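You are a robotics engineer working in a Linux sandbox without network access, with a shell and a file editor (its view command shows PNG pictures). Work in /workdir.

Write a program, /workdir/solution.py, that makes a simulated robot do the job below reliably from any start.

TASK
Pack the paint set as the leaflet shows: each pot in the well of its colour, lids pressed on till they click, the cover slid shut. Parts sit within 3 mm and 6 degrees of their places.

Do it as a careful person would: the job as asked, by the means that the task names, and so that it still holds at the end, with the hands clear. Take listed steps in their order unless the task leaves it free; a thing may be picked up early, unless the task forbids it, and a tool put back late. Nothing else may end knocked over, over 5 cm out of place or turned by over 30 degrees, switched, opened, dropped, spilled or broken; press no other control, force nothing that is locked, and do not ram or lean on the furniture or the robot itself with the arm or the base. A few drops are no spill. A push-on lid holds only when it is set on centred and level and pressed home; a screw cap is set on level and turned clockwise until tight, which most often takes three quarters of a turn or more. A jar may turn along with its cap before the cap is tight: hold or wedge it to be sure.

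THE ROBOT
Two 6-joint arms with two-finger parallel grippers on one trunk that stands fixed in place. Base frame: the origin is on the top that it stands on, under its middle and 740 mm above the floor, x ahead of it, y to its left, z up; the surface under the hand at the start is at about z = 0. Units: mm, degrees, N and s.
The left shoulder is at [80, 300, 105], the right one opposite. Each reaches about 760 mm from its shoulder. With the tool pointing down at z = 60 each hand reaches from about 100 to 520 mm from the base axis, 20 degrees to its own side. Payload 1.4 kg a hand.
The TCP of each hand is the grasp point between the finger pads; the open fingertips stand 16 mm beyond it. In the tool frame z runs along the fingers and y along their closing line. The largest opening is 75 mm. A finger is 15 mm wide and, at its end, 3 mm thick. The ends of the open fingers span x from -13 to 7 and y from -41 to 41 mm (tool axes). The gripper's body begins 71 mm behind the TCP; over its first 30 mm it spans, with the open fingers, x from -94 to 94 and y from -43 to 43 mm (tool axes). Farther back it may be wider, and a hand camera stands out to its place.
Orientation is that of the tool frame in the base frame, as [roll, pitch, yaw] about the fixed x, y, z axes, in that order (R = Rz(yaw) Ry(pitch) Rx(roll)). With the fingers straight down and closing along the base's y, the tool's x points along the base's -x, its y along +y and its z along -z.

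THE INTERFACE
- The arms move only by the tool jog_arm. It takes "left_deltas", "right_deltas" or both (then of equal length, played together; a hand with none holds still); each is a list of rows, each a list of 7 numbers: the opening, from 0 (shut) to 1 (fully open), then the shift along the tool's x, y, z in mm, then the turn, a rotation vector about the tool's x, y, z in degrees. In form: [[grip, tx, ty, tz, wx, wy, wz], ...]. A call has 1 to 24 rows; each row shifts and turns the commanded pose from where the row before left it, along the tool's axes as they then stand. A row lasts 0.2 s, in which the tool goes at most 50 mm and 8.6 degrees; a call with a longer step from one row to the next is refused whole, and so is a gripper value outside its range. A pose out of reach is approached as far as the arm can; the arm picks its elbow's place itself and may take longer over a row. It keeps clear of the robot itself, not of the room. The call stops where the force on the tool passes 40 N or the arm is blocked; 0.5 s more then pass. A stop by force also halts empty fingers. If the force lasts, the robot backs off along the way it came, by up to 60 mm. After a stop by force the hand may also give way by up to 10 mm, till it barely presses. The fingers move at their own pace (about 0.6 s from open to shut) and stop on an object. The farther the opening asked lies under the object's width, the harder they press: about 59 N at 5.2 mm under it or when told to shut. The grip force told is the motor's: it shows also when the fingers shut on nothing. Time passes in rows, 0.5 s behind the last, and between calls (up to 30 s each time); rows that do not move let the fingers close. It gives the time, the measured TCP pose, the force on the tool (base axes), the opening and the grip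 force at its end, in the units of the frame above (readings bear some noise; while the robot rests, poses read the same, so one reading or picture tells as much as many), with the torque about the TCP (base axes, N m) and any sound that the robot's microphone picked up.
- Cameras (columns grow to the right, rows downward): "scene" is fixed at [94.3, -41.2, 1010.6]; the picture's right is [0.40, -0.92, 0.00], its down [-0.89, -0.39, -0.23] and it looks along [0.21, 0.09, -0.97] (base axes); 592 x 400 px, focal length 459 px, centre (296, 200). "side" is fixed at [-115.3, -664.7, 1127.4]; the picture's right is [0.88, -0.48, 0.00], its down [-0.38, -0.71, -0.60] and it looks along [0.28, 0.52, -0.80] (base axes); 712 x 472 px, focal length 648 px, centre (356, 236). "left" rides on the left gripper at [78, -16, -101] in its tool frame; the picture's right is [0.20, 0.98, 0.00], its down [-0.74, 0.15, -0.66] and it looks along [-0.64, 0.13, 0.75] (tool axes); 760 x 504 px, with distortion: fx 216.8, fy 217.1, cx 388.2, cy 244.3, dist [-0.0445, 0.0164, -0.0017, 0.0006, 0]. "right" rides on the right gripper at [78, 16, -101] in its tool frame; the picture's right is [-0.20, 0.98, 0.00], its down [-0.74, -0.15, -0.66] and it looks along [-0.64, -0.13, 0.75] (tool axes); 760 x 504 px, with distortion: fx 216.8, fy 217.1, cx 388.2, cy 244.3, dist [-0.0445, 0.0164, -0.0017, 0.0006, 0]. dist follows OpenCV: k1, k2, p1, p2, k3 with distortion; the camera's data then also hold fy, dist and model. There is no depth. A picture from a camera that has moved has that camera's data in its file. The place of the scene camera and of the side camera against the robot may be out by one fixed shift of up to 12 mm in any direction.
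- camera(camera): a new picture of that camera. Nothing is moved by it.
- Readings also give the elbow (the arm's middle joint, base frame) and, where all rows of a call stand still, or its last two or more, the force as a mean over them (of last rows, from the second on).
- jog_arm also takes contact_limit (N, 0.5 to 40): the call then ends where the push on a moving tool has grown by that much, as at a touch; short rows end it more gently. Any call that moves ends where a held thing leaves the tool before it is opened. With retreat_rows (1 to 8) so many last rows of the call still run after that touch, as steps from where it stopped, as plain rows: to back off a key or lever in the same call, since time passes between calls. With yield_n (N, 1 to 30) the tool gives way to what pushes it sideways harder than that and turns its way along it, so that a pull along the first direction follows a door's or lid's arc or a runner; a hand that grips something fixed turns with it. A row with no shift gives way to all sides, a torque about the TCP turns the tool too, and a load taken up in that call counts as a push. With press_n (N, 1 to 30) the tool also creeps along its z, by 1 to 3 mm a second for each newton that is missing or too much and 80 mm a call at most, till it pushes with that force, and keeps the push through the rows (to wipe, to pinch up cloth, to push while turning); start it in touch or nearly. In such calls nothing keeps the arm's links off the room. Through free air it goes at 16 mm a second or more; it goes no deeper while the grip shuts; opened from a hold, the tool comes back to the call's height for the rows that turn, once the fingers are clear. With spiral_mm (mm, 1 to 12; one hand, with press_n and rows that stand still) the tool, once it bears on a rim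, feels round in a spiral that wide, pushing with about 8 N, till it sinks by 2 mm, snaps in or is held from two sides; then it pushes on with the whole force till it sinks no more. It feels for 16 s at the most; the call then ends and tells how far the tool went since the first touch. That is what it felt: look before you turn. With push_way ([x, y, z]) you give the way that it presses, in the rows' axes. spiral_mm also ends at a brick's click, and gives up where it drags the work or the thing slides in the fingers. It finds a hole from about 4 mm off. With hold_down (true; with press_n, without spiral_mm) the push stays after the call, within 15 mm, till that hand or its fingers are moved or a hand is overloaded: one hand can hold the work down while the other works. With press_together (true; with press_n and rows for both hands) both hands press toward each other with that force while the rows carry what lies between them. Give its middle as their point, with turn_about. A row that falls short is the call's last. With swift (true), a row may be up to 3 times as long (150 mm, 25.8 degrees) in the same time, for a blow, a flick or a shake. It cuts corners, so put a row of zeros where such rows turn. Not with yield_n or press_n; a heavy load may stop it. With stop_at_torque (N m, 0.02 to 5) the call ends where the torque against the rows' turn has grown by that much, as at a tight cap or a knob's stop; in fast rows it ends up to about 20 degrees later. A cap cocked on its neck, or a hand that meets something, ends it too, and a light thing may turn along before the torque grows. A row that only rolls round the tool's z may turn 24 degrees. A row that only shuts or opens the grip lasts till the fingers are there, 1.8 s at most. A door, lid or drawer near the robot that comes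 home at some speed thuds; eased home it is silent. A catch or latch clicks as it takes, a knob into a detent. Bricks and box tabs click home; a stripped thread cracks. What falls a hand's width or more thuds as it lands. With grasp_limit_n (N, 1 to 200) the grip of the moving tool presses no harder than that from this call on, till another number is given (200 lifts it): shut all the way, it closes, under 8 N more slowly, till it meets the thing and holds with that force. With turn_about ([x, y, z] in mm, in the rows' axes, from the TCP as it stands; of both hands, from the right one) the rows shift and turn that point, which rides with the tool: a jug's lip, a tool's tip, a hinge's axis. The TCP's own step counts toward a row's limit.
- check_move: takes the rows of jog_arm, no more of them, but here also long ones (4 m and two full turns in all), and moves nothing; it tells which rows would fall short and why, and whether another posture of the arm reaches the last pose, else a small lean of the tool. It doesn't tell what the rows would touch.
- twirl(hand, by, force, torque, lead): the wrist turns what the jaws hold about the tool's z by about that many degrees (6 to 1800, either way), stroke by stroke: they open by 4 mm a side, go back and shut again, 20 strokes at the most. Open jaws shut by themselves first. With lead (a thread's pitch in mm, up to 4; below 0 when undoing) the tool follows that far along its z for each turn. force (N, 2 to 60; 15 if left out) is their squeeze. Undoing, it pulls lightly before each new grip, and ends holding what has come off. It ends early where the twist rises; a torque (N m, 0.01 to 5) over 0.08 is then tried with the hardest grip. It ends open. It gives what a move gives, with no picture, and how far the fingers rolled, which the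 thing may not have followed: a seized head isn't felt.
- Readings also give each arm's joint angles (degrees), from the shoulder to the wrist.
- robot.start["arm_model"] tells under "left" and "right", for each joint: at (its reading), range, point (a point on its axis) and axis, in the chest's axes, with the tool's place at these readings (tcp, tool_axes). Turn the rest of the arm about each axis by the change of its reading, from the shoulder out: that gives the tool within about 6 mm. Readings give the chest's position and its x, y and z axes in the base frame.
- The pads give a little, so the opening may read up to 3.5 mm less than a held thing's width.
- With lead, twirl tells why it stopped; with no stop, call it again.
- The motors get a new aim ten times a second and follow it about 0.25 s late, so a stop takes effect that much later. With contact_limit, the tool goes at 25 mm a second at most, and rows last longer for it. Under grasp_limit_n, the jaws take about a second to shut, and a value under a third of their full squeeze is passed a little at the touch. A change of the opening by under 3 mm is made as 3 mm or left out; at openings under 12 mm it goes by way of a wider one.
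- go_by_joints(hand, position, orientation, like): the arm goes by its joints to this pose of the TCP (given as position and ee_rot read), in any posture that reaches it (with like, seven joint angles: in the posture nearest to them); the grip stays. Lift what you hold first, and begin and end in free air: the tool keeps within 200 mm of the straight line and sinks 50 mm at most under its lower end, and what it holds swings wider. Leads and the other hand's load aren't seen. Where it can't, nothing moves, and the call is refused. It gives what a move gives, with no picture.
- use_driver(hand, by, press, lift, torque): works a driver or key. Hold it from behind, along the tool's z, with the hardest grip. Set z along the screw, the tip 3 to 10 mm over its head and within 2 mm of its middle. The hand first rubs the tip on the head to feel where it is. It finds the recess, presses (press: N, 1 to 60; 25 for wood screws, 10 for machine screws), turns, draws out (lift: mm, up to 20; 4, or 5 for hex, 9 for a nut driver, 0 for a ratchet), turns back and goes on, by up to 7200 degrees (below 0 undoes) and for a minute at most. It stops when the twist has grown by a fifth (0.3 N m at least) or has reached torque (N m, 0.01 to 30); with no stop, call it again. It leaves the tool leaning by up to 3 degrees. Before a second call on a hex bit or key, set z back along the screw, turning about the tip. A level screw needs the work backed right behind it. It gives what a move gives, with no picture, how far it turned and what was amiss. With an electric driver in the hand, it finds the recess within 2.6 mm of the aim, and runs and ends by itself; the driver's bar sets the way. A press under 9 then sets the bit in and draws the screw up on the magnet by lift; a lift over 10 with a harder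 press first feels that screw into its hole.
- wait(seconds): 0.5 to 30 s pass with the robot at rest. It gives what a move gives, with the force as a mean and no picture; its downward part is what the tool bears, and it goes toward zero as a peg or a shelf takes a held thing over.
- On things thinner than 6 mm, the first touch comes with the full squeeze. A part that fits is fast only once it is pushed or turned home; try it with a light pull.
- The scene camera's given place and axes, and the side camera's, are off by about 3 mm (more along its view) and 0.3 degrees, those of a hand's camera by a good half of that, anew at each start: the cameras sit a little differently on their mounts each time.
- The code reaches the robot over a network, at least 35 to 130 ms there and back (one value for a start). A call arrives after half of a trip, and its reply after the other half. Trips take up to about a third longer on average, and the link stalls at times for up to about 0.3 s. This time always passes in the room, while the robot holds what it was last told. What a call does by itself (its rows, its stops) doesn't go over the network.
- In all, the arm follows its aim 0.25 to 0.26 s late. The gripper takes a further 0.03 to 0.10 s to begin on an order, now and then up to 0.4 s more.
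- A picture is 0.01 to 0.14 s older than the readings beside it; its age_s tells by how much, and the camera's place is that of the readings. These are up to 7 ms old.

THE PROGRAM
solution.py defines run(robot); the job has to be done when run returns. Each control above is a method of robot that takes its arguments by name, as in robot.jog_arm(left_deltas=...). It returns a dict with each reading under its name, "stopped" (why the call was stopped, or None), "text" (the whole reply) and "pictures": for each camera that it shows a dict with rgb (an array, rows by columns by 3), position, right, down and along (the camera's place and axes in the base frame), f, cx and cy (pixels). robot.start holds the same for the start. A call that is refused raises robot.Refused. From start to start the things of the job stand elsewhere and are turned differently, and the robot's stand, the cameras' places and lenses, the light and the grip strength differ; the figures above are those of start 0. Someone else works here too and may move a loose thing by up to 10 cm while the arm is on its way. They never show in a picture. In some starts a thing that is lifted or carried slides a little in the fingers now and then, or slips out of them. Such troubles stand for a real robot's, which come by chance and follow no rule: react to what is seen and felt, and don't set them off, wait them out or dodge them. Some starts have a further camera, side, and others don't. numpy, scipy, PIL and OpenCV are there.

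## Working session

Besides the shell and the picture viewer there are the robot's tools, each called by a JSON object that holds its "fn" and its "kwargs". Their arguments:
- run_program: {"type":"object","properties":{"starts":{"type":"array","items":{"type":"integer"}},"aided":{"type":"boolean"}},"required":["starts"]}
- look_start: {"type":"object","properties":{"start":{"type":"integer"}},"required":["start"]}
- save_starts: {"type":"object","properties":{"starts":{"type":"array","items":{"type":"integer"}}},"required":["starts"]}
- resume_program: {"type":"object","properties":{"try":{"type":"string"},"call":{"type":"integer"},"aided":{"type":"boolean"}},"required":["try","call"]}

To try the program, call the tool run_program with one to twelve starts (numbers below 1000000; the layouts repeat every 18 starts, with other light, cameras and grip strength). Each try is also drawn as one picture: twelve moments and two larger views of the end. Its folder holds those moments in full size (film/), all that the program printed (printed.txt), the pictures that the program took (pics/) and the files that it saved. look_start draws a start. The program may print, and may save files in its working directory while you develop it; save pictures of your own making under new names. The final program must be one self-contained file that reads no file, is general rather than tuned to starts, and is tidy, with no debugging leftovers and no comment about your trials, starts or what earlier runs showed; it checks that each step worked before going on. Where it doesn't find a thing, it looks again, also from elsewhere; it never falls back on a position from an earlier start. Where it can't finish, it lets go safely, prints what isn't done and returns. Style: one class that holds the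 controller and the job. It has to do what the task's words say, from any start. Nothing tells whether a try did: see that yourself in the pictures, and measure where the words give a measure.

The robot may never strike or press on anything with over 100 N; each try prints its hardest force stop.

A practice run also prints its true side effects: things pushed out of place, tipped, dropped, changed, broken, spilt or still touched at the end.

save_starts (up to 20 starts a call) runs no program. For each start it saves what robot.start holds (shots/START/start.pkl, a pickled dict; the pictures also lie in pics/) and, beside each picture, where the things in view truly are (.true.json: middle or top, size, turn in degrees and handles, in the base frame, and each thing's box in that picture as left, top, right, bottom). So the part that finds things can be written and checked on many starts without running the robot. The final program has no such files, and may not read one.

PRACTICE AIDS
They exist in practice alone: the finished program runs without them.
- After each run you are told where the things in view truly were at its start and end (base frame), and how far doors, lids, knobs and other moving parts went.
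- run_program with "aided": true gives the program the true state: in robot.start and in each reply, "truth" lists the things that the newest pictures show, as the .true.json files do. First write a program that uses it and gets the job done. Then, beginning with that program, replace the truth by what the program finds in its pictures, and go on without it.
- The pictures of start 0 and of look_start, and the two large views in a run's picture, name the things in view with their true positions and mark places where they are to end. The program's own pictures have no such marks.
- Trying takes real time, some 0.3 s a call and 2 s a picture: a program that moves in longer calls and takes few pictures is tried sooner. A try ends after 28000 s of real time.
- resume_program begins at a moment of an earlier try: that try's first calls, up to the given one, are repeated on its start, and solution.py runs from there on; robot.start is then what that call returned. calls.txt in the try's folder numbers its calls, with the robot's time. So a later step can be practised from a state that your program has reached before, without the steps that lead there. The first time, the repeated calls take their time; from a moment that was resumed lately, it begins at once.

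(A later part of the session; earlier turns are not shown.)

```bash
cd /workdir; sed -n 421,820p src/p4_robot.py
```

```text
        merits = np.array([self.merits(arm, thing, tools, tools[:, :, :2] @ inv(thing.holds)[:, None], thing.openings, solids)
                           * (1 - np.abs(wrap(yaw_of(grips @ DOWN) - bearing(arm.links, pose))) / 900) for arm in self.arms])
        eyes = np.array([hover(grips, 12) @ arm.lens for arm in self.arms])[merits > 0, :3, 3]
        merits[merits > 0] *= np.where(hidden(pose[:3, 3] + (0, 0, 7), eyes, solids), 0.2, 1)
        return merits

    def case_merits(self, part, pose, solids, holds):
        """Merits of bringing a part home in the case at a pose, for each arm, way and hold."""
        tools = levelled(pose) @ part.ways[:, None] @ holds[:, None]
        loads = tools[:, :, :1] @ inv(holds)[:, None]
        return np.array([self.merits(arm, part, tools, loads, part.widths[0] + 7, solids) for arm in self.arms])

    def best_plan(self, thing, takes, puts):
        """Chooses the arm and the hold from their merits at both ends, and shuns those that have failed."""
        values = np.minimum(takes.max(1), puts.max(1)) * thing.liking
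        for arm, row in zip(self.arms, values):
            row *= 1 if arm is self.working else 0.9
            for failed in self.failures:
                if failed.arm is arm and failed.thing is thing:
                    row *= np.interp(np.abs(np.arange(len(row)) - failed.hold), (0, 2), (0.6, 1))
        side, hold = np.unravel_index(values.argmax(), values.shape)
        return Record(thing=thing, value=values.max(), arm=self.arms[side], hold=hold, goal=None,
                      stance=takes[side, :, hold].argmax(), way=puts[side, :, hold].argmax())

    def free_places(self, thing, centre, movable=()):
        """Poses on the table with room for a thing: first those near centre, with few of the movable things in the way."""
        step = 25 if thing is self.case else 35
        poses = at(*grid(range(60, 500, step), range(-750, 450, step), [0], range(0, thing.shape.period or 1, 15)).T)
        crowded = lambda blocks: clearance(apply(poses, footprint(thing.shape)), blocks, 25).min(1) < 18
        poses = poses[~crowded(self.taken_room(thing, *movable))]
        cost = gap(poses, centre) + np.abs(wrap(yaw_of(poses) - yaw_of(centre))) * (thing is self.case)
        return poses[np.argsort(cost + sum(150 * crowded([block_of(t.shape, t.pose)]) for t in movable))]

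    def plan_shift(self, thing, places, use):
        """A plan to set a thing down at one of some places; use rates a place, and may stop at a given lower bound."""
        takes = self.table_merits(thing, levelled(thing.pose))
        best, most = self.best_plan(thing, takes, 0 * takes), self.best_plan(thing, takes, takes).value
        for pose in places:
            if best.value >= 0.85 * min(0.75, most):
                break
            plan = self.best_plan(thing, takes, self.table_merits(thing, pose))
            if plan.value > best.value:
                plan.value, plan.goal = min(plan.value, use(pose, best.value)), stances(thing, pose)[plan.way]
                best = max(best, plan, key=lambda entry: entry.value)
        return best

    def plan_part(self, part):
        """A plan to bring a part home, or else to a place from where that can be done."""
        puts = self.case_merits(part, self.case.pose, self.obstacles(part), part.holds)
        direct = lambda pose: self.best_plan(part, self.table_merits(part, pose), puts)
        plan = direct(levelled(self.place_of(part), part.seat[2, 3] if part.holder else 0))
        if plan.value < TIGHT and part.kind != "divider" and puts.max() > 1.5 * plan.value:
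            relay = self.plan_shift(part, self.free_places(part, (part.pose + self.case.pose) / 2)[:1000], lambda pose, _: direct(pose).value)
            return relay if relay.value > 1.5 * plan.value else plan
        return plan

    def plan_case(self, parts):
        """If some of the parts cannot be brought home: a plan to move the case, or a thing that is in its way."""
        loose = [part for part in self.standing() if not part.holder and part.kind not in ("case", "rack")]
        fixed, order = self.obstacles(self.case, *loose), list(parts)
        takes = {part.name: self.table_merits(part, self.place_of(part)) for part in parts if part.holder}

        def use(pose, bound):
            least, solids = 1.0, fixed + moved(pose, self.case.shape.solids)
            for part in order:
                puts = self.case_merits(part, pose, solids, part.holds)
                least = min(least, self.best_plan(part, takes.get(part.name, puts), puts).value)
                if least <= bound:
                    order.sort(key=lambda other: other is not part)
                    break
            return least

        now = use(levelled(self.case.pose), 0.0)
        if now >= TIGHT:
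            return None
        movable = [part for part in loose if part.kind in ("pot", "lid", "brush")]
        plan = self.plan_shift(self.case, self.free_places(self.case, self.case.pose, movable)[:1000], use)
        if plan.value <= 1.5 * now:
            return None
        apart = lambda t, pose: clearance(apply(plan.goal, footprint(self.case.shape)), [block_of(t.shape, pose)]).min()
        for thing in movable:
            if apart(thing, thing.pose) < 17:
                return self.plan_shift(thing, self.free_places(thing, thing.pose), lambda pose, _: apart(thing, pose) > 35)
        return plan

    # ------------------------------------------------------------ handling

    def pick(self, plan):
        """Takes a thing up; gives False if it turns out to stand elsewhere than the plan supposed."""
        arm, thing = plan.arm, plan.thing
        hold, measured = thing.holds[plan.hold] @ thing.asides[plan.hold], thing.holder or thing
        if thing.holder:
            thing.seat = stances(thing, thing.seat)[plan.stance]
        else:
            thing.pose = stances(thing, levelled(thing.pose))[plan.stance]
        arm.width, heading = thing.openings[plan.hold], yaw_of(self.place_of(thing))
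        self.travel(arm, hover(self.place_of(thing) @ hold, CRUISE))
        if self.measure(self.look(arm), measured, 10) > 16:
            return False
        if not thing.holder:
            thing.pose = min(stances(thing, thing.pose), key=lambda pose: abs(wrap(yaw_of(pose) - heading)))
        self.glide(arm, hover(self.place_of(thing) @ hold, 12))
        before = self.place_of(thing)
        if not self.seek(self.look(arm), measured, 2.5):
            raise RuntimeError(f"the {thing.name} cannot be seen between the fingers")
        if gap(self.place_of(thing), before) > 7:
            self.glide(arm, hover(self.tool(arm), CRUISE - 12))
            return False
        self.glide(arm, self.place_of(thing) @ hold, pace=6, touching=True)
        offset = inv(self.tool(arm)) @ self.place_of(thing) @ hold
        self.set_fingers(arm, 0, grasp_limit_n=thing.squeeze)
        arm.load, arm.hold, thing.holder, thing.pose = thing, plan.hold, None, self.place_of(thing)
        arm.in_hand = arm.taken = motion(six_of(offset) * (1, 0, 1, 0, 1, 0)) @ inv(thing.holds[plan.hold])
        self.check_hold(arm)
        self.glide(arm, hover(self.tool(arm), 12), hover(self.tool(arm), CRUISE), pace=18)
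        self.check_hold(arm)
        self.watch_load(self.look(arm))
        return True

    def holds(self, arm):
        return bool(arm.load) and -4 < self.opening(arm) - arm.load.widths[arm.hold] < 3 and self.opening(arm) > 1.5

    def check_hold(self, arm):
        if not self.holds(arm):
            raise RuntimeError(f"the {arm.load.name} is not in the fingers")

    def watch_load(self, view, blockers=()):
        """Measures how the load sits in the fingers."""
        arm = view.arm
        firm, slid = [fit_edges(view, self.shape(arm.load), view.tool @ arm.taken,
                                spread_at(arm.taken, spread_of(shift, 0.4, shift, 0.3, swing, 0.25)), blockers)
                      for shift, swing in ((0.6, 0.25), (3.0, 4.0))]
        fit = slid if slid.score > firm.score + 12 else firm
        arm.in_hand = inv(view.tool) @ fit.pose
        if fit is slid:
            arm.taken = arm.in_hand

    def watch(self, arm, error=3):
        """Measures the case and the load in one picture, and tells how far the case lay from where it was believed."""
        self.check_hold(arm)
        view = self.look(arm)
        shift = self.measure(view, self.case, error)
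        self.watch_load(view, moved(self.case.pose, self.shape(self.case).solids))
        return shift

    def aim(self, arm, place):
        """The tool pose that has the load at a pose in the case."""
        return self.case.pose @ place @ inv(arm.in_hand)

    def miss(self, arm, place):
        """How the load stands against a pose in the case, in mm and degrees."""
        return six_of(inv(self.aim(arm, place) @ arm.in_hand) @ self.tool(arm) @ arm.in_hand)

    def bring(self, arm, *places, pace=15.0):
        """Moves the load through poses in the case, in free air, and looks."""
        self.glide(arm, *self.aim(arm, np.array(places)), pace=pace)
        return self.watch(arm)

    def push(self, arm, *places, pace=4.0):
        """Aims the load at poses in the case; the soft arm turns what it cannot go into a light push."""
        self.glide(arm, *self.aim(arm, np.array(places)), pace=pace, touching=True)

    def wiggle(self, arm, place, along, across, twist):
        phase, size = np.arange(1, 25) * np.pi / 3, np.interp(np.arange(24), (0, 8, 14, 23), (0.3, 1, 1, 0))
        ways = at(along * size * np.cos(phase), across * size * np.sin(phase), 0, twist * size * np.sin(1.25 * phase + 1))
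        self.follow(arm, self.aim(arm, place @ ways), touching=True)

    def is_home(self, arm, home):
        self.watch(arm)
        miss = np.abs(self.miss(arm, home))
        return miss[2] < 2.5 and miss[:2].max() < 3.5 and miss[3:5].max() < 4

    def loosen(self, arm):
        """Takes the push off the arm and opens the fingers a little."""
        self.drive(arm, [self.angles(arm)])
        self.set_fingers(arm, max(12, self.opening(arm) + 8))

    def release(self, arm, seat=None):
        """Leaves the load on the table, or at a seat in the case, and draws back."""
        self.loosen(arm)
        thing, arm.load = arm.load, None
        thing.pose = self.tool(arm) @ arm.in_hand
        if seat is not None:
            thing.holder, thing.seat = self.case, seat
        self.glide(arm, (hover if seat is None else raised)(self.tool(arm), max(CRUISE - thing.pose[2, 3], 35)))

    def set_down(self, arm, goal):
        """Stands the load on the table."""
        thing, tool = arm.load, goal @ inv(arm.in_hand)
        self.travel(arm, hover(tool, CRUISE))
        self.check_hold(arm)
        self.glide(arm, hover(tool, 12), touching=True)
        self.glide(arm, raised(tool, -7), pace=4, touching=True)
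        self.release(arm)
        thing.pose = levelled(thing.pose)

    # ------------------------------------------------------------ the steps

    def approach(self, arm):
        """Carries the load over its home, and gives the way in."""
        way, shift = 0, np.inf
        for _ in range(5):
            merits = self.case_merits(arm.load, self.case.pose, self.obstacles(), inv(arm.in_hand)[None])[arm.side, :, 0]
            if shift < 12 and merits[way] > 0.6 * merits.max():
                return arm.load.ways[way]
            if merits.max() <= 0:
                break
            way = merits.argmax()
            self.travel(arm, self.aim(arm, arm.load.ways[way, 0]))
            shift = self.watch(arm, 8)
        raise RuntimeError(f"the {arm.load.name} cannot be brought over its place")

    def fit_divider(self, arm, way):
        """Feels for the slots with a light push, and presses the divider down once both its ends are in."""
        _, askew, straight, home = way
        self.bring(arm, raised(askew, 20), askew, straight, pace=10)
        for _ in range(4):
            self.push(arm, raised(home, 23), raised(home, 14))
            for size in (3, 5, 8, 0):
                self.watch(arm)
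                higher_end = apply(motion(self.miss(arm, home)), [arm.load.shape.low, arm.load.shape.high * (1, 1, 0)])[:, 2].max()
                if higher_end < 17:
                    self.push(arm, raised(home, -4), pace=5)
                    if self.miss(arm, home)[2] > 1:
                        self.wiggle(arm, raised(home, -4), 3, 3, 0)
                    if self.is_home(arm, home):
                        return True
                    break
                if size:
                    self.wiggle(arm, raised(home, 13.5), 0, size, 0.3 * size)
            self.push(arm, raised(home, self.miss(arm, home)[2] + 3), straight, pace=6)
            self.watch(arm, 8)
        return False

    def lay_in(self, arm, way):
        """Lowers a pot or the brush into its place; a pot that seems to stay up feels the floor beside its well."""
        _, near, home = way
        is_pot = arm.load.kind == "pot"
        for attempt in range(5):
            if is_pot and attempt % 2:
                floor = at(0, -6, FLOOR - WELL_FLOOR) @ way[-1]
                self.bring(arm, raised(floor, 30), raised(floor, 8))
                self.push(arm, raised(floor, -3))
                self.watch(arm)
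                home = way[-1] @ at(*np.clip(self.miss(arm, floor)[2], -2, 5) * np.array([-0.7, 0, 1]))
            self.bring(arm, raised(home, 36), near @ inv(way[-1]) @ home)
            if self.miss(arm, home)[2] > 21:
                continue
            self.push(arm, raised(home, -3))
            for size in (3, 4.5):
                if is_pot and self.miss(arm, home)[2] > 2.5:
                    self.wiggle(arm, raised(home, 1), size, size, 0)
                    self.push(arm, raised(home, -3))
            if self.is_home(arm, home):
                return True
        return False

    def press_lid(self, arm, way):
        """Hooks the tilted lid's low edge behind the pot's neck, lays it level and presses till it clicks."""
        _, tilted, home = way
        tilt = six_of(inv(home) @ tilted)[4]
        place = lambda x, z, share: home @ at(x * np.sign(tilt), 0, z) @ turn(1, share * tilt)
        self.clicked = False
        for z in (5.5, 4, 7, 5, 3):
            self.bring(arm, place(4, 19, 1))
            if abs(self.miss(arm, home)[1]) > 1.6:
                self.bring(arm, place(4, 17, 1))
            self.push(arm, place(4, z, 1), place(-4, z - 1, 1), place(-3, 2, 0.6), place(0, -2, 0))
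            if self.miss(arm, home)[2] < 4:
                for depth in (12, 20, 28, 36, 45):
                    if not self.clicked:
                        self.push(arm, raised(home, -depth), pace=10)
            if self.clicked:
                return True
            self.push(arm, raised(home, 22), pace=8)
        return False

    def in_grooves(self, arm):
        """Whether the hand has the cover with its nose under the lips of the case."""
        out, aside, up = self.miss(arm, arm.load.ways[0, -1])[:3]
        return arm.load.kind == "cover" and -20 < out < 142 and abs(aside) < 15 and up < 6

    def watch_cover(self, arm):
        """Measures the case and the cover, and tells whether the cover leaves enough of the case in sight for that."""
        view = self.look(arm)
        seen = self.seek(view, self.case, 8)
        self.watch_load(view, moved(self.case.pose, self.shape(self.case).solids))
        return seen

    def slide_cover(self, arm, way):
        """Hooks the rolled cover's nose between the rails, lays it level and leads it under the lips."""
        home = way[-1]
        place = lambda x, y, z, dip, roll=0: home @ at(x, y, z) @ turn(1, -dip) @ turn(0, -roll)
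        for side in (1, -1, 1, -1, 1):
            self.bring(arm, place(SLIDE, -4 * side, 14, -1, 5 * side))
            self.push(arm, place(SLIDE, -4 * side, 4, -1, 5 * side), place(SLIDE, 5 * side, 4, -1, 5 * side),
                      place(SLIDE, 4 * side, -1, 0), place(SLIDE, 2 * side, -1, 1))
            self.watch(arm)
            if self.miss(arm, home)[2] < 3.5:
                self.push(arm, place(SLIDE - 3, side, -1.5, 1), place(148, 0, -1.5, 1), place(120, 0, -1, 0.3), pace=6)
                self.watch_cover(arm)
                if self.in_grooves(arm):
                    return self.shut_cover(arm, home)
                self.push(arm, place(SLIDE + 5, 0, 0, 0), pace=8)
        return False

    def shut_cover(self, arm, home):
        """Pushes the cover home with the fingers loosely round its knob, so that it cannot bind."""
        self.loosen(arm)
        arm.in_hand = arm.taken = arm.in_hand @ at((self.opening(arm) - arm.load.widths[arm.hold]) / 2, 0, -3)
        self.push(arm, home @ at(self.miss(arm, home)[0]))
        for out in (50, -6, -9, -12, -15):
            self.push(arm, home @ at(out), pace=7)
            if self.watch_cover(arm) and out < 0 and self.miss(arm, home)[0] < 1.5:
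                return True
        return False

    def insert(self, arm):
        part, way = arm.load, self.approach(arm)
        step = {"divider": self.fit_divider, "lid": self.press_lid, "cover": self.slide_cover}.get(part.kind, self.lay_in)
        if not step(arm, way):
            raise RuntimeError(f"the {part.name} does not go into its place")
        self.release(arm, way[-1])

    def carry_out(self, plan):
        """Picks a thing up and brings it to the plan's goal on the table, or else home."""
        if plan.value <= 0:
            self.lost = True
            raise RuntimeError(f"no arm can bring the {plan.thing.name} to its place")
        ready = plan.arm.calibrated
        self.engage(plan.arm)
        self.failures.append(plan)
        if ready and self.pick(plan):
            if plan.goal is None:
                self.insert(plan.arm)
            else:
                self.set_down(plan.arm, plan.goal)
        self.failures.pop()

    def recover(self):
        """Gets the working arm clear after a step has failed, and leaves what it holds on the table."""
        arm = self.working
        if arm is None:
            return
        if arm.load and arm.load.kind == "cover" and self.in_grooves(arm):
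            self.release(arm, inv(self.case.pose) @ self.tool(arm) @ arm.in_hand)
        if arm.load and not self.holds(arm):
            arm.load, self.lost = None, True
        tool = self.tool(arm)
        rise = np.clip(100 - tool[2, 3], 5, 70)
        goals = np.array([raised(tool, rise), hover(tool, rise), at(*0.06 * (arm.links.base - tool[:2, 3]), rise) @ tool])
        angles = joint_angles(arm.links, goals) - arm.offsets
        margins = np.minimum(np.nan_to_num(body_gap(arm.links, angles)), 3 * room(arm.links, angles))
        self.glide(arm, goals[np.minimum(margins, 8).argmax()], pace=8, touching=True)
        self.settle(arm)
        if arm.load:
            thing = arm.load
            for pose in self.free_places(thing, self.tool(arm)):
                merits = self.table_merits(thing, pose)[arm.side, :, arm.hold]
                if merits.max() > 0.5:
                    return self.set_down(arm, stances(thing, pose)[merits.argmax()])

    def next_plan(self, part):
        """What to do next to get a part home."""
        if self.lost:
            self.survey()
            self.lost = False
        for thing in (self.case, part):
            if self.place_of(thing) is None:
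                self.lost = True
                raise RuntimeError(f"the {thing.name} is nowhere to be seen")
        plan, rest = self.plan_part(part), [other for other in self.parts if other.holder is not self.case]
        if plan.value < TIGHT:
            return self.plan_case(rest) or self.plan_case([other for other in rest if other.kind == part.kind]) or plan
        return self.plan_case(rest) or plan if part is self.parts[0] else plan

    def is_packed(self, part):
        return part.holder is self.case and gap(part.seat, part.ways[0, -1]) < 3

    def pack(self, part):
        """Brings one part home, trying again after each mishap."""
        self.failures, mishaps, troubled = [], 0, False
        for _ in range(20):
            try:
                if troubled:
                    self.recover()
                    troubled = False
                if part.holder is self.case or mishaps > 4:
                    break
                self.carry_out(self.next_plan(part))
            except RuntimeError as error:
                mishaps, troubled = mishaps + 1, True
                print(f"{part.name}: {error}")
                if mishaps > 7:
                    break
        return self.is_packed(part)

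    def prepare(self):
        """Finds the things, and learns how the cameras and the arm nearest to the case are off."""
        for arm in self.arms:
```

```bash
cd /workdir; sed -n 818,850p src/p4_robot.py; cat w/dev3.py; cat w/exp19.py; cat w/sm.py; cat w/mk.sh; cat w/dryall.sh
```

```text
    def prepare(self):
        """Finds the things, and learns how the cameras and the arm nearest to the case are off."""
        for arm in self.arms:
            self.settle(arm)
        self.survey()
        self.lost = False
        if self.case.pose is None or self.rack.pose is None:
            raise RuntimeError("the case or the rack is nowhere to be seen")
        self.engage(min(self.arms, key=lambda arm: np.linalg.norm(self.case.pose[:2, 3] - arm.links.base)))
        self.align_overview()

    def work(self):
        try:
            self.prepare()
            for part in self.parts:
                if not self.pack(part):
                    break
            if self.working and self.tool(self.working)[2, 3] > 75:
                self.park(self.working)
        except (RuntimeError, self.robot.Refused) as error:
            print(error)
        left = [part.name for part in self.parts if not self.is_packed(part)]
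        print("Not done: " + ", ".join(left) if left else "The paint set is packed.")


def run(robot):
    Packer(robot).work()
import pickle,traceback,time,zlib,base64
np.set_printoptions(suppress=True,precision=1,linewidth=200)
LOG=[];MOVES=[];STATES={};VIEWS=[];CUR=Record(n=0,quiet=False)
_fit_edges=fit_edges
def fit_edges(view,shape,pose,spread,blockers=(),start=None):
    f=_fit_edges(view,shape,pose,spread,blockers,start)
    LOG.append(dict(n=CUR.n,pose=view.pose,tool=getattr(view,'tool',None),w=getattr(view,'w',None),shape=shape,prior=pose,spread=spread,blockers=blockers,start=start,fit=f))
    return f
_print=print; OUT=open('dev.txt','w')
def say(*a): _print(CUR.n,*a,file=OUT,flush=True)
def print(*a): _print(CUR.n,*a); say('>>',*a)
class Tap:
    def __init__(s,r): s.r=r; s.start=r.start; s.Refused=r.Refused
    def __getattr__(s,k):
        def f(**kw):
            CUR.n+=1; r=getattr(s.r,k)(**kw)
            odd=[l for l in r['text'].split('\n') if l and not l.startswith(('clock','left_','right_','chest','heard')) and 'joints allow' not in l and k!='camera']
            if r.get('stopped') or odd or r.get('heard'):
                say('  !!',k,r.get('stopped'),r.get('heard'),odd)
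            if 'truth' in r and k=='camera': CUR.truth=r['truth']
            return r
        return f
def P3(p): return None if p is None else np.array([*p[:3,3],yaw_of(p)]).round().astype(int)
class Dev(Packer):
    def jog(s,arm,steps,**o):
        Packer.jog(s,arm,steps,**o); MOVES.append(dict(n=CUR.n,h=arm.name,cmd=arm.command,o=o,r={k:v for k,v in s.reply.items() if k not in('pictures','truth')}))
    def mark(s,tag):
        d={k:v for k,v in s.__dict__.items() if k!='robot'}; d['reply']={k:v for k,v in s.reply.items() if k not in('pictures','truth')}
        STATES[CUR.n]=zlib.compress(pickle.dumps(d)); say('# mark',tag)
    def look(s,arm):
        v=Packer.look(s,arm); v.w=s.opening(arm); VIEWS.append(dict(n=CUR.n,pose=v.pose,hiding=v.hiding,tool=v.tool,w=v.w)); return v
    def look_from_above(s):
        v=Packer.look_from_above(s); VIEWS.append(dict(n=CUR.n,pose=v.pose,hiding=v.hiding)); return v
    def locate(s,views,thing,least):
        r=Packer.locate(s,views,thing,least); say('  locate',thing.name,len(views),least,P3(thing.pose)); return r
    def calibrate(s,arm):
        Packer.calibrate(s,arm); say('calibrated',arm.name,arm.offsets,arm.lens[:3,3],sum(x.arm is arm for x in s.sightings))
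    def align_overview(s):
        Packer.align_overview(s); say('shift',s.scene_shift[:2,3])
    def spot(s,view,thing,error):
        b=thing.pose; n=len(LOG); f=Packer.spot(s,view,thing,error); g=max((l['fit'] for l in LOG[n:]),key=lambda f:f.score)
        if not f or thing is not s.case or np.abs(six_of(inv(b)@g.pose)).max()>3: say('  spot',thing.name,'OK' if f else 'FAIL',g.count,round(g.share,2),six_of(inv(b)@g.pose),'z',g.pose[2,3].round(1))
        return f
    def watch_load(s,view,blockers=()):
        b=view.arm.taken; Packer.watch_load(s,view,blockers); f,g=LOG[-2]['fit'],LOG[-1]['fit']
        s.lastload=(f.count,round(float(f.share),2),six_of(inv(b)@view.arm.in_hand),'slid %.0f'%(g.score-f.score),'w',s.opening(view.arm))
        if not len(blockers): say('  load',*s.lastload)
    def where(s,arm):
        w=arm.load.ways[:,-1]; m=[s.miss(arm,h) for h in w]; return min(m,key=lambda x:abs(x[5]))
    def watch(s,arm,*a):
        n=len(LOG); p=Packer.watch(s,arm,*a); g=LOG[-3]['fit']; say('  watch',s.where(arm),'case',g.count,round(g.share,2),round(p,1),'| load',*s.lastload,'trim',arm.trim); return p
    def watch_cover(s,arm):
        r=Packer.watch_cover(s,arm); say('  watch cover',s.where(arm),r,'| load',*s.lastload); return r
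    def push(s,arm,*a,**k):
        Packer.push(s,arm,*a,**k); say('  push',s.where(arm),'F',s.reply[arm.name+'_force'])
    def wiggle(s,arm,*a):
        Packer.wiggle(s,arm,*a); say('  wiggle',a[1:],s.where(arm),'F',s.reply[arm.name+'_force'])
    def carry_out(s,p):
        say('==',p.thing.name,p.arm.name,'lean',LEANS[p.hold%len(LEANS)],'hold',p.hold//len(LEANS),'val %.2f'%p.value,'from',P3(s.place_of(p.thing)),'goal',P3(p.goal),'case',P3(s.case.pose))
        Packer.carry_out(s,p)
    def pack(s,part):
        if part.holder is s.case: return True
        s.mark(part.name); return Packer.pack(s,part)
    def prepare(s):
        if not s.resumed: Packer.prepare(s)
def run(robot):
    t0=time.time()
    if 'STATE' in globals():
        s=Dev.__new__(Dev); s.__dict__.update(pickle.loads(zlib.decompress(base64.b64decode(STATE[1])))); s.robot=Tap(robot); CUR.n=STATE[0]; s.resumed=True
        for a,b in zip(s.parts,paint_set()): a.__dict__.update({k:v for k,v in b.__dict__.items() if k not in('pose','holder','seat')})
    else: s=Dev(Tap(robot)); s.resumed=False
    try: main(s)
    except Exception: print(traceback.format_exc())
    finally:
        pickle.dump(dict(log=LOG,moves=MOVES,states=STATES,views=VIEWS,sightings=s.sightings,arms=[(a.offsets,a.lens) for a in s.arms]),open('log.pkl','wb')); print('real %.0f'%(time.time()-t0))
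def main(s): s.work()
def main(s):
    part=next(p for p in s.parts if p.holder is not s.case)
    plan=s.next_plan(part); arm=plan.arm; s.engage(arm); assert s.pick(plan) or s.pick(s.next_plan(part))
    way=s.approach(arm); home=way[-1]; Dev.watch=Packer.watch; Dev.push=Packer.push
    M=lambda: s.miss(arm,home)[:3].round(1)
    for tilt in (15,-15,21,-21):
        place = lambda x, z, share: home @ at(x * np.sign(tilt), 0, z) @ turn(1, share * tilt)
        if s.ease(arm,s.aim(arm,place(4,5,1))[None,None],39,s.obstacles())[0]<=0: say('skip',tilt); continue
        for lift in (-1.5,0,1.5,3):
            s.bring(arm, place(4, 19, 1))
            if abs(s.miss(arm, home)[1]) > 1.6: s.bring(arm, place(4, 17, 1))
            s.push(arm, place(4, 3, 1)); a=M(); t=a[2]
            s.push(arm, place(4, t + lift, 1), place(-5, t + lift - 1, 1)); b=M()
            s.push(arm, place(-3, t - 4, 0.6), place(0, t - 8, 0)); c=M()
            say('T',tilt,'lift',lift,'touch',a,'drag',b,'level',c,'OK' if c[2]<t-2.5 else 'no')
            s.push(arm, raised(home, 22), pace=8)
import sys,glob,re
# sm.py RUN kind : compact trace of the steps of one kind
run,kind=sys.argv[1:3]
for f in sorted(glob.glob(f'/workdir/runs/{run}*/dev.txt')):
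    out=[];on=False
    for l in open(f):
        if ' == ' in l:
            name=l.split(' == ')[1]; on=bool(re.match(kind,name))
            if on:
                m=re.search(r'(left|right) lean (\S+)',name); out.append('\n  %s %s %s%s:'%(l.split()[0],re.sub('lid of the | pot| divider','',name[:m.start()]).strip(),m[1][0].upper(),m[2]))
        elif on:
            m=re.search(r'(push|wiggle|watch)[^\[]*\[([^\]]*)\]',l)
            if m:
                v=[float(x) for x in m[2].split()]
                if m[1]=='watch' and v[2]>30: continue
                out.append({'push':'P','wiggle':'W','watch':'o'}[m[1]]+'(%.0f,%.0f,%.0f)'%tuple(x+0.001 for x in v[:3]))
            elif 'snap' in l: out.append('SNAP')
            elif '>>' in l: out.append('FAIL')
    print(f.split('/')[-2],''.join(out).replace('-0,','0,').replace('-0)','0)'))
#!/bin/sh
# mk.sh exp.py [run call]
cd /workdir; cat src/p[0-9]*.py w/dev3.py w/$1 > solution.py
if [ -n "$2" ]; then python - "$2" "$3" >> solution.py <<'P'
import sys,glob,pickle,base64
r=glob.glob('/workdir/runs/'+sys.argv[1]+'*')[0]; n=int(sys.argv[2])
print('STATE=(%d,%r)'%(n,base64.b64encode(pickle.load(open(r+'/log.pkl','rb'))['states'][n])))
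P
fi
python -c "import ast;ast.parse(open('/workdir/solution.py').read())"
export OMP_NUM_THREADS=1; timeout 560 python dry.py $1 0 1 2 3 4 5 6 7 8 > d1.txt 2>&1 &
timeout 560 python dry.py $1 9 10 11 12 13 14 15 16 17 > d2.txt 2>&1; wait; cat d1.txt d2.txt | grep -v "is packed" | uniq
```

```bash
cd /workdir; cat src/p0_head.py src/p1_geom.py src/p2_shapes.py
```

```text
"""Packs the paint set: dividers, pots, brush, lids and cover, in the leaflet's order."""
from types import SimpleNamespace as Record

import cv2
import numpy as np
from scipy.ndimage import median_filter
from scipy.optimize import least_squares
from scipy.spatial import ConvexHull
from scipy.spatial.transform import Rotation


# ---------------------------------------------------------------- rigid motions

def turn(axis, degrees):
    """Rotation about axis 0, 1 or 2 as a 4 x 4 pose; an array of angles gives an array of poses."""
    angle = np.radians(degrees)
    i, j = (axis + 1) % 3, (axis + 2) % 3
    pose = np.tile(np.eye(4), np.shape(angle) + (1, 1))
    pose[..., i, i] = pose[..., j, j] = np.cos(angle)
    pose[..., j, i] = np.sin(angle)
    pose[..., i, j] = -np.sin(angle)
    return pose


def at(x=0.0, y=0.0, z=0.0, yaw=0.0):
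    """Level pose, or poses, at a place."""
    x, y, z, yaw = np.broadcast_arrays(x, y, z, yaw)
    pose = turn(2, yaw)
    pose[..., :3, 3] = np.stack([x, y, z], -1)
    return pose


def motion(six):
    """Pose, or poses, from a shift in mm and a rotation vector in degrees."""
    six = np.asarray(six, float)
    pose = at(six[..., 0], six[..., 1], six[..., 2])
    pose[..., :3, :3] = Rotation.from_rotvec(six[..., 3:], degrees=True).as_matrix()
    return pose


def six_of(pose):
    return np.concatenate([pose[..., :3, 3], Rotation.from_matrix(pose[..., :3, :3]).as_rotvec(degrees=True)], -1)


def inv(pose):
    return np.linalg.inv(pose)


def apply(pose, points):
    return np.asarray(points, float) @ np.swapaxes(pose[..., :3, :3], -1, -2) + pose[..., None, :3, 3]


def raised(pose, height):
    return at(z=height) @ pose


def spread_of(*sigmas):
    """Covariance of a pose from its uncertainty along and about three axes."""
    return np.diag(np.square(np.array(sigmas, float)))


def spread_at(pose, spread):
    """The same uncertainty, told for a frame that is fixed at pose in the first one."""
    rates = six_of(inv(pose) @ motion(np.eye(6) * 0.01) @ pose).T / 0.01
    return rates @ spread @ rates.T


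def yaw_of(pose):
    return np.degrees(np.arctan2(pose[..., 1, 0], pose[..., 0, 0]))


def tilt_of(pose):
    return np.degrees(np.arccos(np.clip(pose[..., 2, 2], -1, 1)))


def levelled(pose, z=0.0):
    return at(pose[0, 3], pose[1, 3], z, yaw_of(pose))


def gap(a, b):
    """Horizontal distance between poses."""
    return np.linalg.norm(a[..., :2, 3] - b[..., :2, 3], axis=-1)


def wrap(degrees):
    return (degrees + 180) % 360 - 180


def grid(*axes):
    return np.stack([g.ravel() for g in np.meshgrid(*axes, indexing="ij")], -1).astype(float)


# ---------------------------------------------------------------- arm kinematics

DOWN = np.diag([-1.0, 1.0, -1.0, 1.0])


def hold_at(x, y, z, heading, lean):
    """Tool pose that has its pads on a point; the camera looks along heading and the fingers lean that way."""
    return at(x, y, z, heading) @ DOWN @ turn(1, -np.asarray(lean, float)) @ at(z=-10)


def read_pose(reply, name):
    pose = at(*reply[name + "_position"])
    pose[:3, :3] = Rotation.from_euler("xyz", reply[name + "_ee_rot"], degrees=True).as_matrix()
    return pose


def arm_links(start, name):
    """Link lengths and joint ranges of an arm: a swivel, three hinges, a wrist swing and a roll."""
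    model, chest, used = start["arm_model"][name], np.array(start["chest position"]), [0, 1, 3, 4, 5, 6]
    points, axes = np.array(model["point"])[used] + chest, np.array(model["axis"])[used]
    tool = at(*(model["tcp"] + chest))
    tool[:3, :3] = Rotation.from_matrix(np.transpose(model["tool_axes"])).as_matrix()
    wrist = points[5] + axes[5] * ((points[4] - points[5]) @ axes[5])
    links = Record(base=points[0, :2], shoulder=(np.linalg.norm(points[1, :2] - points[0, :2]), points[1, 2]),
                   upper=np.linalg.norm(points[2] - points[1]), fore=np.linalg.norm(points[3] - points[2]),
                   drop=np.linalg.norm(wrist - points[3]), crank=apply(inv(tool), [wrist])[0])
    angles = joint_angles(links, tool)
    sense = np.sign([axes[0, 2], *axes[1:4, 1], axes[4, 0], axes[5, 2]])
    travel = np.array(model["range"])[used] - np.array(model["at"])[used, None]
    links.limits = np.sort(angles[:, None] + sense[:, None] * travel, axis=1)
    return links


def joint_frames(links, angles):
    """Poses of the shoulder, elbow, forearm's end, wrist and tool."""
    a = np.moveaxis(np.asarray(angles, float), -1, 0)
    shoulder = at(*links.base, 0, a[0]) @ at(links.shoulder[0], 0, links.shoulder[1]) @ turn(1, a[1])
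    elbow = shoulder @ at(links.upper) @ turn(1, a[2])
    end = elbow @ at(links.fore) @ turn(1, a[3])
    wrist = end @ at(z=-links.drop) @ turn(0, a[4])
    return shoulder, elbow, end, wrist, wrist @ turn(2, a[5]) @ DOWN @ at(*-links.crank)


def tool_pose(links, angles):
    return joint_frames(links, angles)[-1]


def joint_angles(links, pose):
    """Elbow-up joint angles in degrees for tool poses; NaN beyond the arm's length."""
    wrist = pose[..., :3, :3] @ links.crank + pose[..., :3, 3]
    dx, dy = wrist[..., 0] - links.base[0], wrist[..., 1] - links.base[1]
    swivel = np.arctan2(dy, dx)
    m = turn(2, -np.degrees(swivel)) @ pose @ DOWN
    pitch = np.arctan2(m[..., 0, 2], m[..., 2, 2])
    swing = np.arcsin(np.clip(-m[..., 1, 2], -1, 1))
    roll = np.arctan2(m[..., 1, 0], m[..., 1, 1])
    out = np.hypot(dx, dy) + links.drop * np.sin(pitch) - links.shoulder[0]
    up = wrist[..., 2] + links.drop * np.cos(pitch) - links.shoulder[1]
    cosine = (out ** 2 + up ** 2 - links.upper ** 2 - links.fore ** 2) / (2 * links.upper * links.fore)
    elbow = np.where(np.abs(cosine) < 1, np.arccos(np.clip(cosine, -1, 1)), np.nan)
    lift = -np.arctan2(up, out) - np.arctan2(links.fore * np.sin(elbow), links.upper + links.fore * np.cos(elbow))
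    return np.degrees(np.stack([swivel, lift, elbow, pitch - lift - elbow, swing, roll], -1))


def room(links, angles):
    """Degrees left to the nearest joint limit, with a stretched elbow counted as one; negative when out of reach."""
    left = np.minimum(angles - links.limits[:, 0], links.limits[:, 1] - angles).min(-1)
    return np.nan_to_num(np.minimum(left, 0.6 * (angles[..., 2] - 12)), nan=-99)


def body_gap(links, angles):
    """Roughly how far the hand stays from where the robot stops short of its own upper arm, base plate, pole and other arm."""
    shoulder, _, end, _, tool = joint_frames(links, angles)
    balls = np.array([(80, 20, -139, 20), (46, 13, -94, 17), (-9, 28, -13, 16), (-9, -28, -13, 16),
                      (-22, 43, -80, 28), (-22, -43, -80, 28), (-75, 0, -127, 62), (-46, 0, -247, 46)])
    centres = apply(tool, balls[:, :3] * (1, -np.sign(links.base[1]), 1))
    beside = apply(inv(shoulder), centres)
    x, y, z = np.moveaxis(centres, -1, 0)
    gaps = [np.linalg.norm(beside - np.clip(beside, 0, (links.upper, 0, 0)), axis=-1) - 50,
            np.max([np.abs(x - links.base[0]) - 40, np.abs(y - links.base[1]) - 100, z - 38], 0),
            np.hypot(x - 37 + 0.35 * z, y) - 29, np.maximum(np.hypot(x, y) - 51, z - 31),
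            np.hypot(x - links.base[0], y + links.base[1]) - 75]
    return np.minimum((np.min(gaps, 0) - balls[:, 3]).min(-1), gap(end, at(*links.base * (1, -1))) - 140)


def bearing(links, pose):
    """Direction in degrees from an arm's base to a pose."""
    return np.degrees(np.arctan2(pose[..., 1, 3] - links.base[1], pose[..., 0, 3] - links.base[0]))


def arc(links, start, goal, share, height, dip):
    """Tool poses on a way round the arm's base that rises by height and draws in by dip; a level load stays level."""
    ends = np.array([start, goal])
    swivel = bearing(links, ends)
    heading = np.degrees(np.arctan2(-ends[:, 0, 1], ends[:, 1, 1]))
    rest = inv(at(*ends[:, :3, 3].T, heading)) @ ends
    values = np.column_stack([swivel, np.linalg.norm(ends[:, :2, 3] - links.base, axis=1), ends[:, 2, 3],
                              wrap(heading - swivel)])
    swivel, radius, z, heading = (values[0] + np.outer(share, values[1] - values[0])).T
    bulge = np.minimum(1, 1.6 * np.sin(np.pi * share))
    radius = radius - bulge * np.clip(radius - 190, 0, dip)
    poses = at(*links.base, 0, swivel) @ at(radius, 0, z + bulge * height, heading)
    return poses @ rest[0] @ motion(np.outer(share, six_of(inv(rest[0]) @ rest[1])))


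def sag(angles):
    """Degrees by which the links bend under their weight, unseen by the motors."""
    lift, fore, pitch = np.moveaxis(np.radians(np.cumsum(angles[..., 1:4], -1)), -1, 0)
    zero = np.zeros_like(lift)
    return np.stack([zero, np.cos(lift) + 0.25 * np.cos(fore) - 0.3 * np.sin(pitch),
                     0.25 * np.cos(fore) - 0.3 * np.sin(pitch), -0.7 * np.sin(pitch), zero, zero], -1)


# ---------------------------------------------------------------- shapes

TABLE, WHITE, DARK, WOOD, BROWN, ORANGE, RED, YELLOW, GREEN, BLUE, PURPLE, OTHER, UNSEEN, AROUND = range(14)
PAINTS = {"red": RED, "yellow": YELLOW, "green": GREEN, "blue": BLUE}
FLOOR, WELL_FLOOR, LEDGE, SHELF, RIM = 10.0, 4.0, 29.0, 44.0, 53.0
WELL_X, WELL_Y = (-64.5, -21.5, 21.5, 64.5), 20.0
SLOT_X, SLOT_Y = (-43.0, 0.0, 43.0), -16.0
BRUSH_Y = -37.0


def solid(corners, colour=DARK):
    """Convex body; a face is a row of outward normal and offset."""
    corners = np.asarray(corners, float)
    return Record(corners=corners, faces=np.unique(ConvexHull(corners).equations.round(6), axis=0), colour=colour)


def box(xs, ys, zs, colour=WOOD):
    return solid(grid(xs, ys, zs), colour)


def circle(radius, z, count=14):
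    return apply(turn(2, np.arange(count) * 360 / count), [[radius, 0, z]])[:, 0]


def drum(radius, low, high, colour, top_radius=None):
    return solid(np.vstack([circle(radius, low), circle(top_radius or radius, high)]), colour)


def moved(pose, solids):
    back = inv(pose)
    return [Record(corners=apply(pose, s.corners), faces=s.faces @ back, colour=s.colour) for s in solids]


def line(*corners, step=4.0):
    """Edge samples along a polyline: rows of a point, the stretch it stands for, and a radius (0 for a sharp edge)."""
    rows = []
    for a, b in zip(np.array(corners[:-1], float), np.array(corners[1:], float)):
        length = np.linalg.norm(b - a)
        count = max(2, round(length / step))
        rows += [[*(a + (b - a) * (k + 0.5) / count), *(b - a) / count, 0.0] for k in range(count)]
    return np.array(rows)


def ring(radius, z, count=36):
    points = circle(radius, z, count)
    return np.column_stack([points, np.cross([0, 0, 2 * np.pi / count], points), np.zeros(count)])


def flanks(radius, low, high, step=2.5):
    """Samples of the two outlines of a cylinder about z, which depend on where it is seen from."""
    rows = line((0, 0, low), (0, 0, high), step=step)
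    return np.vstack([rows + np.eye(7)[6] * side * radius for side in (-1, 1)])


def moved_edges(pose, edges):
    return np.column_stack([apply(pose, edges[:, :3]), edges[:, 3:6] @ pose[:3, :3].T, edges[:, 6]])


def shape_of(solids, edges, colour, period):
    """A model: period is the turn in degrees after which it looks the same, 0 for a round thing."""
    corners = np.vstack([s.corners for s in solids])
    return Record(solids=solids, edges=np.vstack(edges), colour=colour, period=period,
                  low=corners.min(0), high=corners.max(0))


def case_shape():
    """The case: x points to its open end and y to the side of the wells."""
    solids = [box((-88, 88), (-58, 58), (0, FLOOR)), box((-95, -88), (-65, 65), (0, RIM)),
              box((88, 95), (-62, 62), (0, SHELF))]
    edges = [line((66, -65, RIM), (-95, -65, RIM), (-95, 65, RIM), (66, 65, RIM), (66, 57.8, RIM), (-87.8, 57.8, RIM),
                  (-87.8, -57.8, RIM), (66, -57.8, RIM), (66, -65, RIM)),
             line((66, -57.8, SHELF), (87.85, -57.8, SHELF), (87.85, 57.8, SHELF), (66, 57.8, SHELF)),
             line((95, -60, SHELF), (95, 60, SHELF)),
             line((-95, -65, 0), (95, -65, 0), (95, 65, 0), (-95, 65, 0), (-95, -65, 0), step=8)]
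    for s in (-1, 1):
        solids += [box((-95, 66), (s * 58, s * 65), (0, RIM)), box((66, 95), (s * 58, s * 62), (0, SHELF)),
                   box((66, 95), (s * 62, s * 65), (0, 49)), box((-88, 88), (s * 55, s * 58), (0, LEDGE)),
                   box((s * 85, s * 88), (-58, 58), (0, LEDGE))]
        edges += [line((68, s * y, 49.1), (95, s * y, 49.1)) for y in (62.1, 65)]
        edges += [line((s * 95, y, 2), (s * 95, y, SHELF), step=7) for y in (-65, 65)]
        for z in (FLOOR, LEDGE):
            edges += [line((x - 17, s * 54.9, z), (x + 17, s * 54.9, z), step=6) for x in WELL_X]
            edges += [line((s * 84.9, a, z), (s * 84.9, b, z), step=6) for a, b in ((-50, -20), (-12, 50))]
        for side in (-2.3, 2.3):
            edges += [line((x + side, s * 54.9, 12), (x + side, s * 54.9, 27)) for x in SLOT_X]
            edges += [line((s * 84.9, SLOT_Y + side, 12), (s * 84.9, SLOT_Y + side, 27))]
    for x, colour in zip(WELL_X, PAINTS.values()):
        solids += moved(at(x, WELL_Y), [drum(15, FLOOR - 1, FLOOR + 0.1, colour)])
        edges += [moved_edges(at(x, WELL_Y), ring(15.7, FLOOR, 24))]
    return shape_of(solids, edges, WOOD, 360)


def divider_shape(half, notches, colour):
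    """A strip along x; a notch in its top is given by its middle and its half width."""
    stops = [-half] + [x + s * wide for x, wide in notches for s in (-1, 1)] + [half]
    solids = [box(span, (-2, 2), (0, 11 if k % 2 else 22), colour) for k, span in enumerate(zip(stops, stops[1:]))]
    edges = [line((s * half, y, 2), (s * half, y, 22), step=2) for s in (-1, 1) for y in (-2.1, 2.1)]
    for a, b in zip(stops[::2], stops[1::2]):
        edges += [line((a, y, 22), (b, y, 22), step=3) for y in (-2.15, 2.15)]
        edges += [line((x, -1.5, 22), (x, 1.5, 22), step=0.7) for x in (a, b)]
    return shape_of(solids, edges, colour, 180 if len(notches) > 1 else 360)


def rack_shape():
    """The plate that holds the dividers; its origin lies under the long one."""
    outline = line((-97, -116, 10), (97, -116, 10), (97, 12, 10), (-97, 12, 10), (-97, -116, 10), step=5)
    return shape_of([box((-97, 97), (-116, 12), (0, 10), BROWN)], [outline], BROWN, 360)


def pot_shape(colour):
    solids = [drum(14.8, 0, 24.2, colour), drum(13.9, 24.2, 30.6, WHITE), drum(12.3, 30.6, 31.4, colour)]
    edges = [ring(14.6, 0.5), ring(13.85, 24.25), ring(12.25, 31.4), flanks(14.7, 3, 22, 3.5)]
    return shape_of(solids, edges, colour, 0)


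def lid_shape():
    return shape_of([drum(16, 0, 10, WHITE)], [ring(16.05, 0), ring(16.05, 10, 48), flanks(16, 1, 9)], WHITE, 0)


def brush_shape():
    """The brush lies along x with its bristles ahead."""
    lying = at(z=6) @ turn(1, 90)
    solids = [drum(5.8, -75, 28.5, PURPLE), drum(5.6, 28.5, 50.5, OTHER), drum(5.8, 50.5, 76, WOOD, 2.5)]
    edges = [flanks(5.9, -69, 49, 3), ring(5.9, 28.5, 20), ring(5.8, 50.5, 20), ring(3.8, -75.5, 16), ring(1.8, 75.5, 8)]
    return shape_of(moved(lying, solids), [moved_edges(lying, e) for e in edges], PURPLE, 360)


def cover_shape():
    solids = [box((-93, 93), (-61, 61), (0, 3.8)), box((-6.2, 6.2), (-20, 20), (3.8, 19))]
    canopy = [(-50 + 31 * np.cos(a), 11 + 24 * np.sin(a), z) for a in np.linspace(0, np.pi, 7) for z in (3, 3.9)]
    solids += [solid(apply(at(yaw=yaw), canopy), RED) for yaw in (0, 180)]
    edges = [line(*[(x * a, y * b, z) for a, b in ((1, 1), (-1, 1), (-1, -1), (1, -1), (1, 1))], step=3)
             for x, y, z in ((93, 61, 3.8), (93, 61, 0), (6.4, 20.1, 19))]
    return shape_of(solids, edges, WOOD, 180)


def leaflet_shape():
    """The leaflet leans back from its foot, which runs along y."""
    corners = [(0, -212, 0), (0, 212, 0), (140, 212, 264), (140, -212, 264)]
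    board = solid(corners + [(x + 3, y, z) for x, y, z in corners], WHITE)
    prop = solid(np.array(corners + [(200, -212, 0), (200, 212, 0)]) * (1, 0.9, 1), OTHER)
    return shape_of([board, *moved(at(2), [prop])], [line(*corners, corners[0], step=6)], WHITE, 360)


def bench_solids():
    """What stands round the rack, in its frame: the brush rest, the side table, and the other kit with its leaflet."""
    return [box((-124, -96), (-301, -203), (0, 4), OTHER), box((-124, -96), (-301, -290), (0, 21), OTHER),
            box((-124, -96), (-214, -203), (0, 21), OTHER), box((-500, 500), (-1400, -772), (0, 150), OTHER),
            box((-125, 110), (125, 460), (0, 36), OTHER), box((-125, 110), (450, 900), (0, 125), OTHER),
            *moved(at(190, 310), leaflet_shape().solids)]


def stand_solids(bases):
    """The camera pole and the feet of the arms."""
    solids = [drum(48, 0, 70, OTHER), solid(np.vstack([circle(27, 60), circle(27, 600) - (180, 0, 0)]), OTHER)]
    for base in bases:
        solids += moved(at(*base), [box((-37, 37), (-101, 101), (0, 4), OTHER), drum(42, 0, 110, OTHER)])
    return solids


def arm_solids(frames):
    """Ample hulls of an arm's upper arm, forearm and hand."""
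    shoulder, elbow, end, _, tool = frames
    knob = grid((-48, 48), (-48, 48), (-48, 48))
    hand = np.vstack([grid((-95, 105), (-60, 60), (-60, -140)), grid((-15, 10), (-45, 45), [16])])
    return [solid(np.vstack([apply(a, knob), apply(b, points)]), OTHER)
            for a, b, points in ((shoulder, elbow, knob), (elbow, end, knob), (end, tool, hand))]


def finger_shape(width):
    """The two fingers in the tool frame at an opening."""
    solids, edges = [], []
    for s in (-1, 1):
        y = s * width / 2
        solids += [solid([(x, y + s * thick, z) for z, xs, most in ((16, (-7, 7), 2.5), (-57, (-56, 7), 22))
                          for x in xs for thick in (0, most)])]
        edges += [line((8, y + s * 1.2, 12), (6.4, y + s * 9.8, -22), step=2),
                  line((-9.5, y, 12), (-31.5, y, -22), step=2)]
    return shape_of(solids, edges, DARK, 360)


def hand_balls(width):
    """Centres in the tool frame and radii of balls that fill the fingers, palm, camera and wrist, at openings."""
    balls = [(x, s * thick / 2, z, thick / 2, s / 2)
             for z, back, thick in ((15, -6, 2.5), (8, -11, 3.5), (0, -17, 5), (-10, -23, 7), (-22, -30, 10), (-38, -38, 17))
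             for x in np.linspace(back, 7 - thick / 2, 3) for s in (-1, 1)]
    balls += [(x, y, -80, 24, 0) for x in (-70, -40, -10) for y in (-38, 0, 38)]
    balls += [(45, 0, -115, 24, 0), (82, -16, -115, 26, 0), (82, 16, -115, 26, 0)]
    balls = np.array(balls + [(-44, 0, z, 46, 0) for z in (-125, -165, -205, -245)])
    return balls[:, :3] + np.multiply.outer(width, np.outer(balls[:, 4], (0, 1, 0))), balls[:, 3]


def block_of(shape, pose):
    """A block a little larger than a shape at a pose."""
    return moved(pose, [box(*zip(shape.low - 3, shape.high + (3, 3, 0)))])[0]


def footprint(shape):
    """Points that fill a shape's outline just above the table."""
    return grid(*[np.linspace(a, b, int((b - a) / 35) + 2) for a, b in zip(shape.low[:2], shape.high[:2])], [3])


def joined(shape, parts):
    """A shape together with other shapes at poses in its frame."""
    solids = shape.solids + [s for other, pose in parts for s in moved(pose, other.solids)]
    edges = [shape.edges] + [moved_edges(pose, other.edges) for other, pose in parts]
    return shape_of(solids, edges, shape.colour, shape.period)


def entry_depths(eye, rays, solids, shrink=0.0):
    """For each solid and ray, how many ray lengths from the eye the ray enters it; infinity where it misses."""
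    depths = np.full((len(solids) + 1, len(rays)), np.inf)
    for row, body in zip(depths, solids):
        rate = rays @ body.faces[:, :3].T + 1e-12
        crossing = -(body.faces @ [*eye, 1] + shrink) / rate
        enter, leave = np.where(rate < 0, crossing, 0).max(1), np.where(rate > 0, crossing, np.inf).min(1)
        row[enter < leave] = enter[enter < leave]
    return depths


def hidden(eye, points, solids):
    return entry_depths(eye, points - eye, solids, 0.3).min(0) < 1


def clearance(points, solids, within=40.0):
    """Distance of points from the nearest solid, negative inside; capped at within."""
    flat = points.reshape(-1, 3)
    least = np.full(len(flat), within)
    for body in solids:
        near = np.flatnonzero(((flat > body.corners.min(0) - within) & (flat < body.corners.max(0) + within)).all(1))
        least[near] = np.minimum(least[near], (flat[near] @ body.faces[:, :3].T + body.faces[:, 3]).max(1))
    return least.reshape(points.shape[:-1])
```

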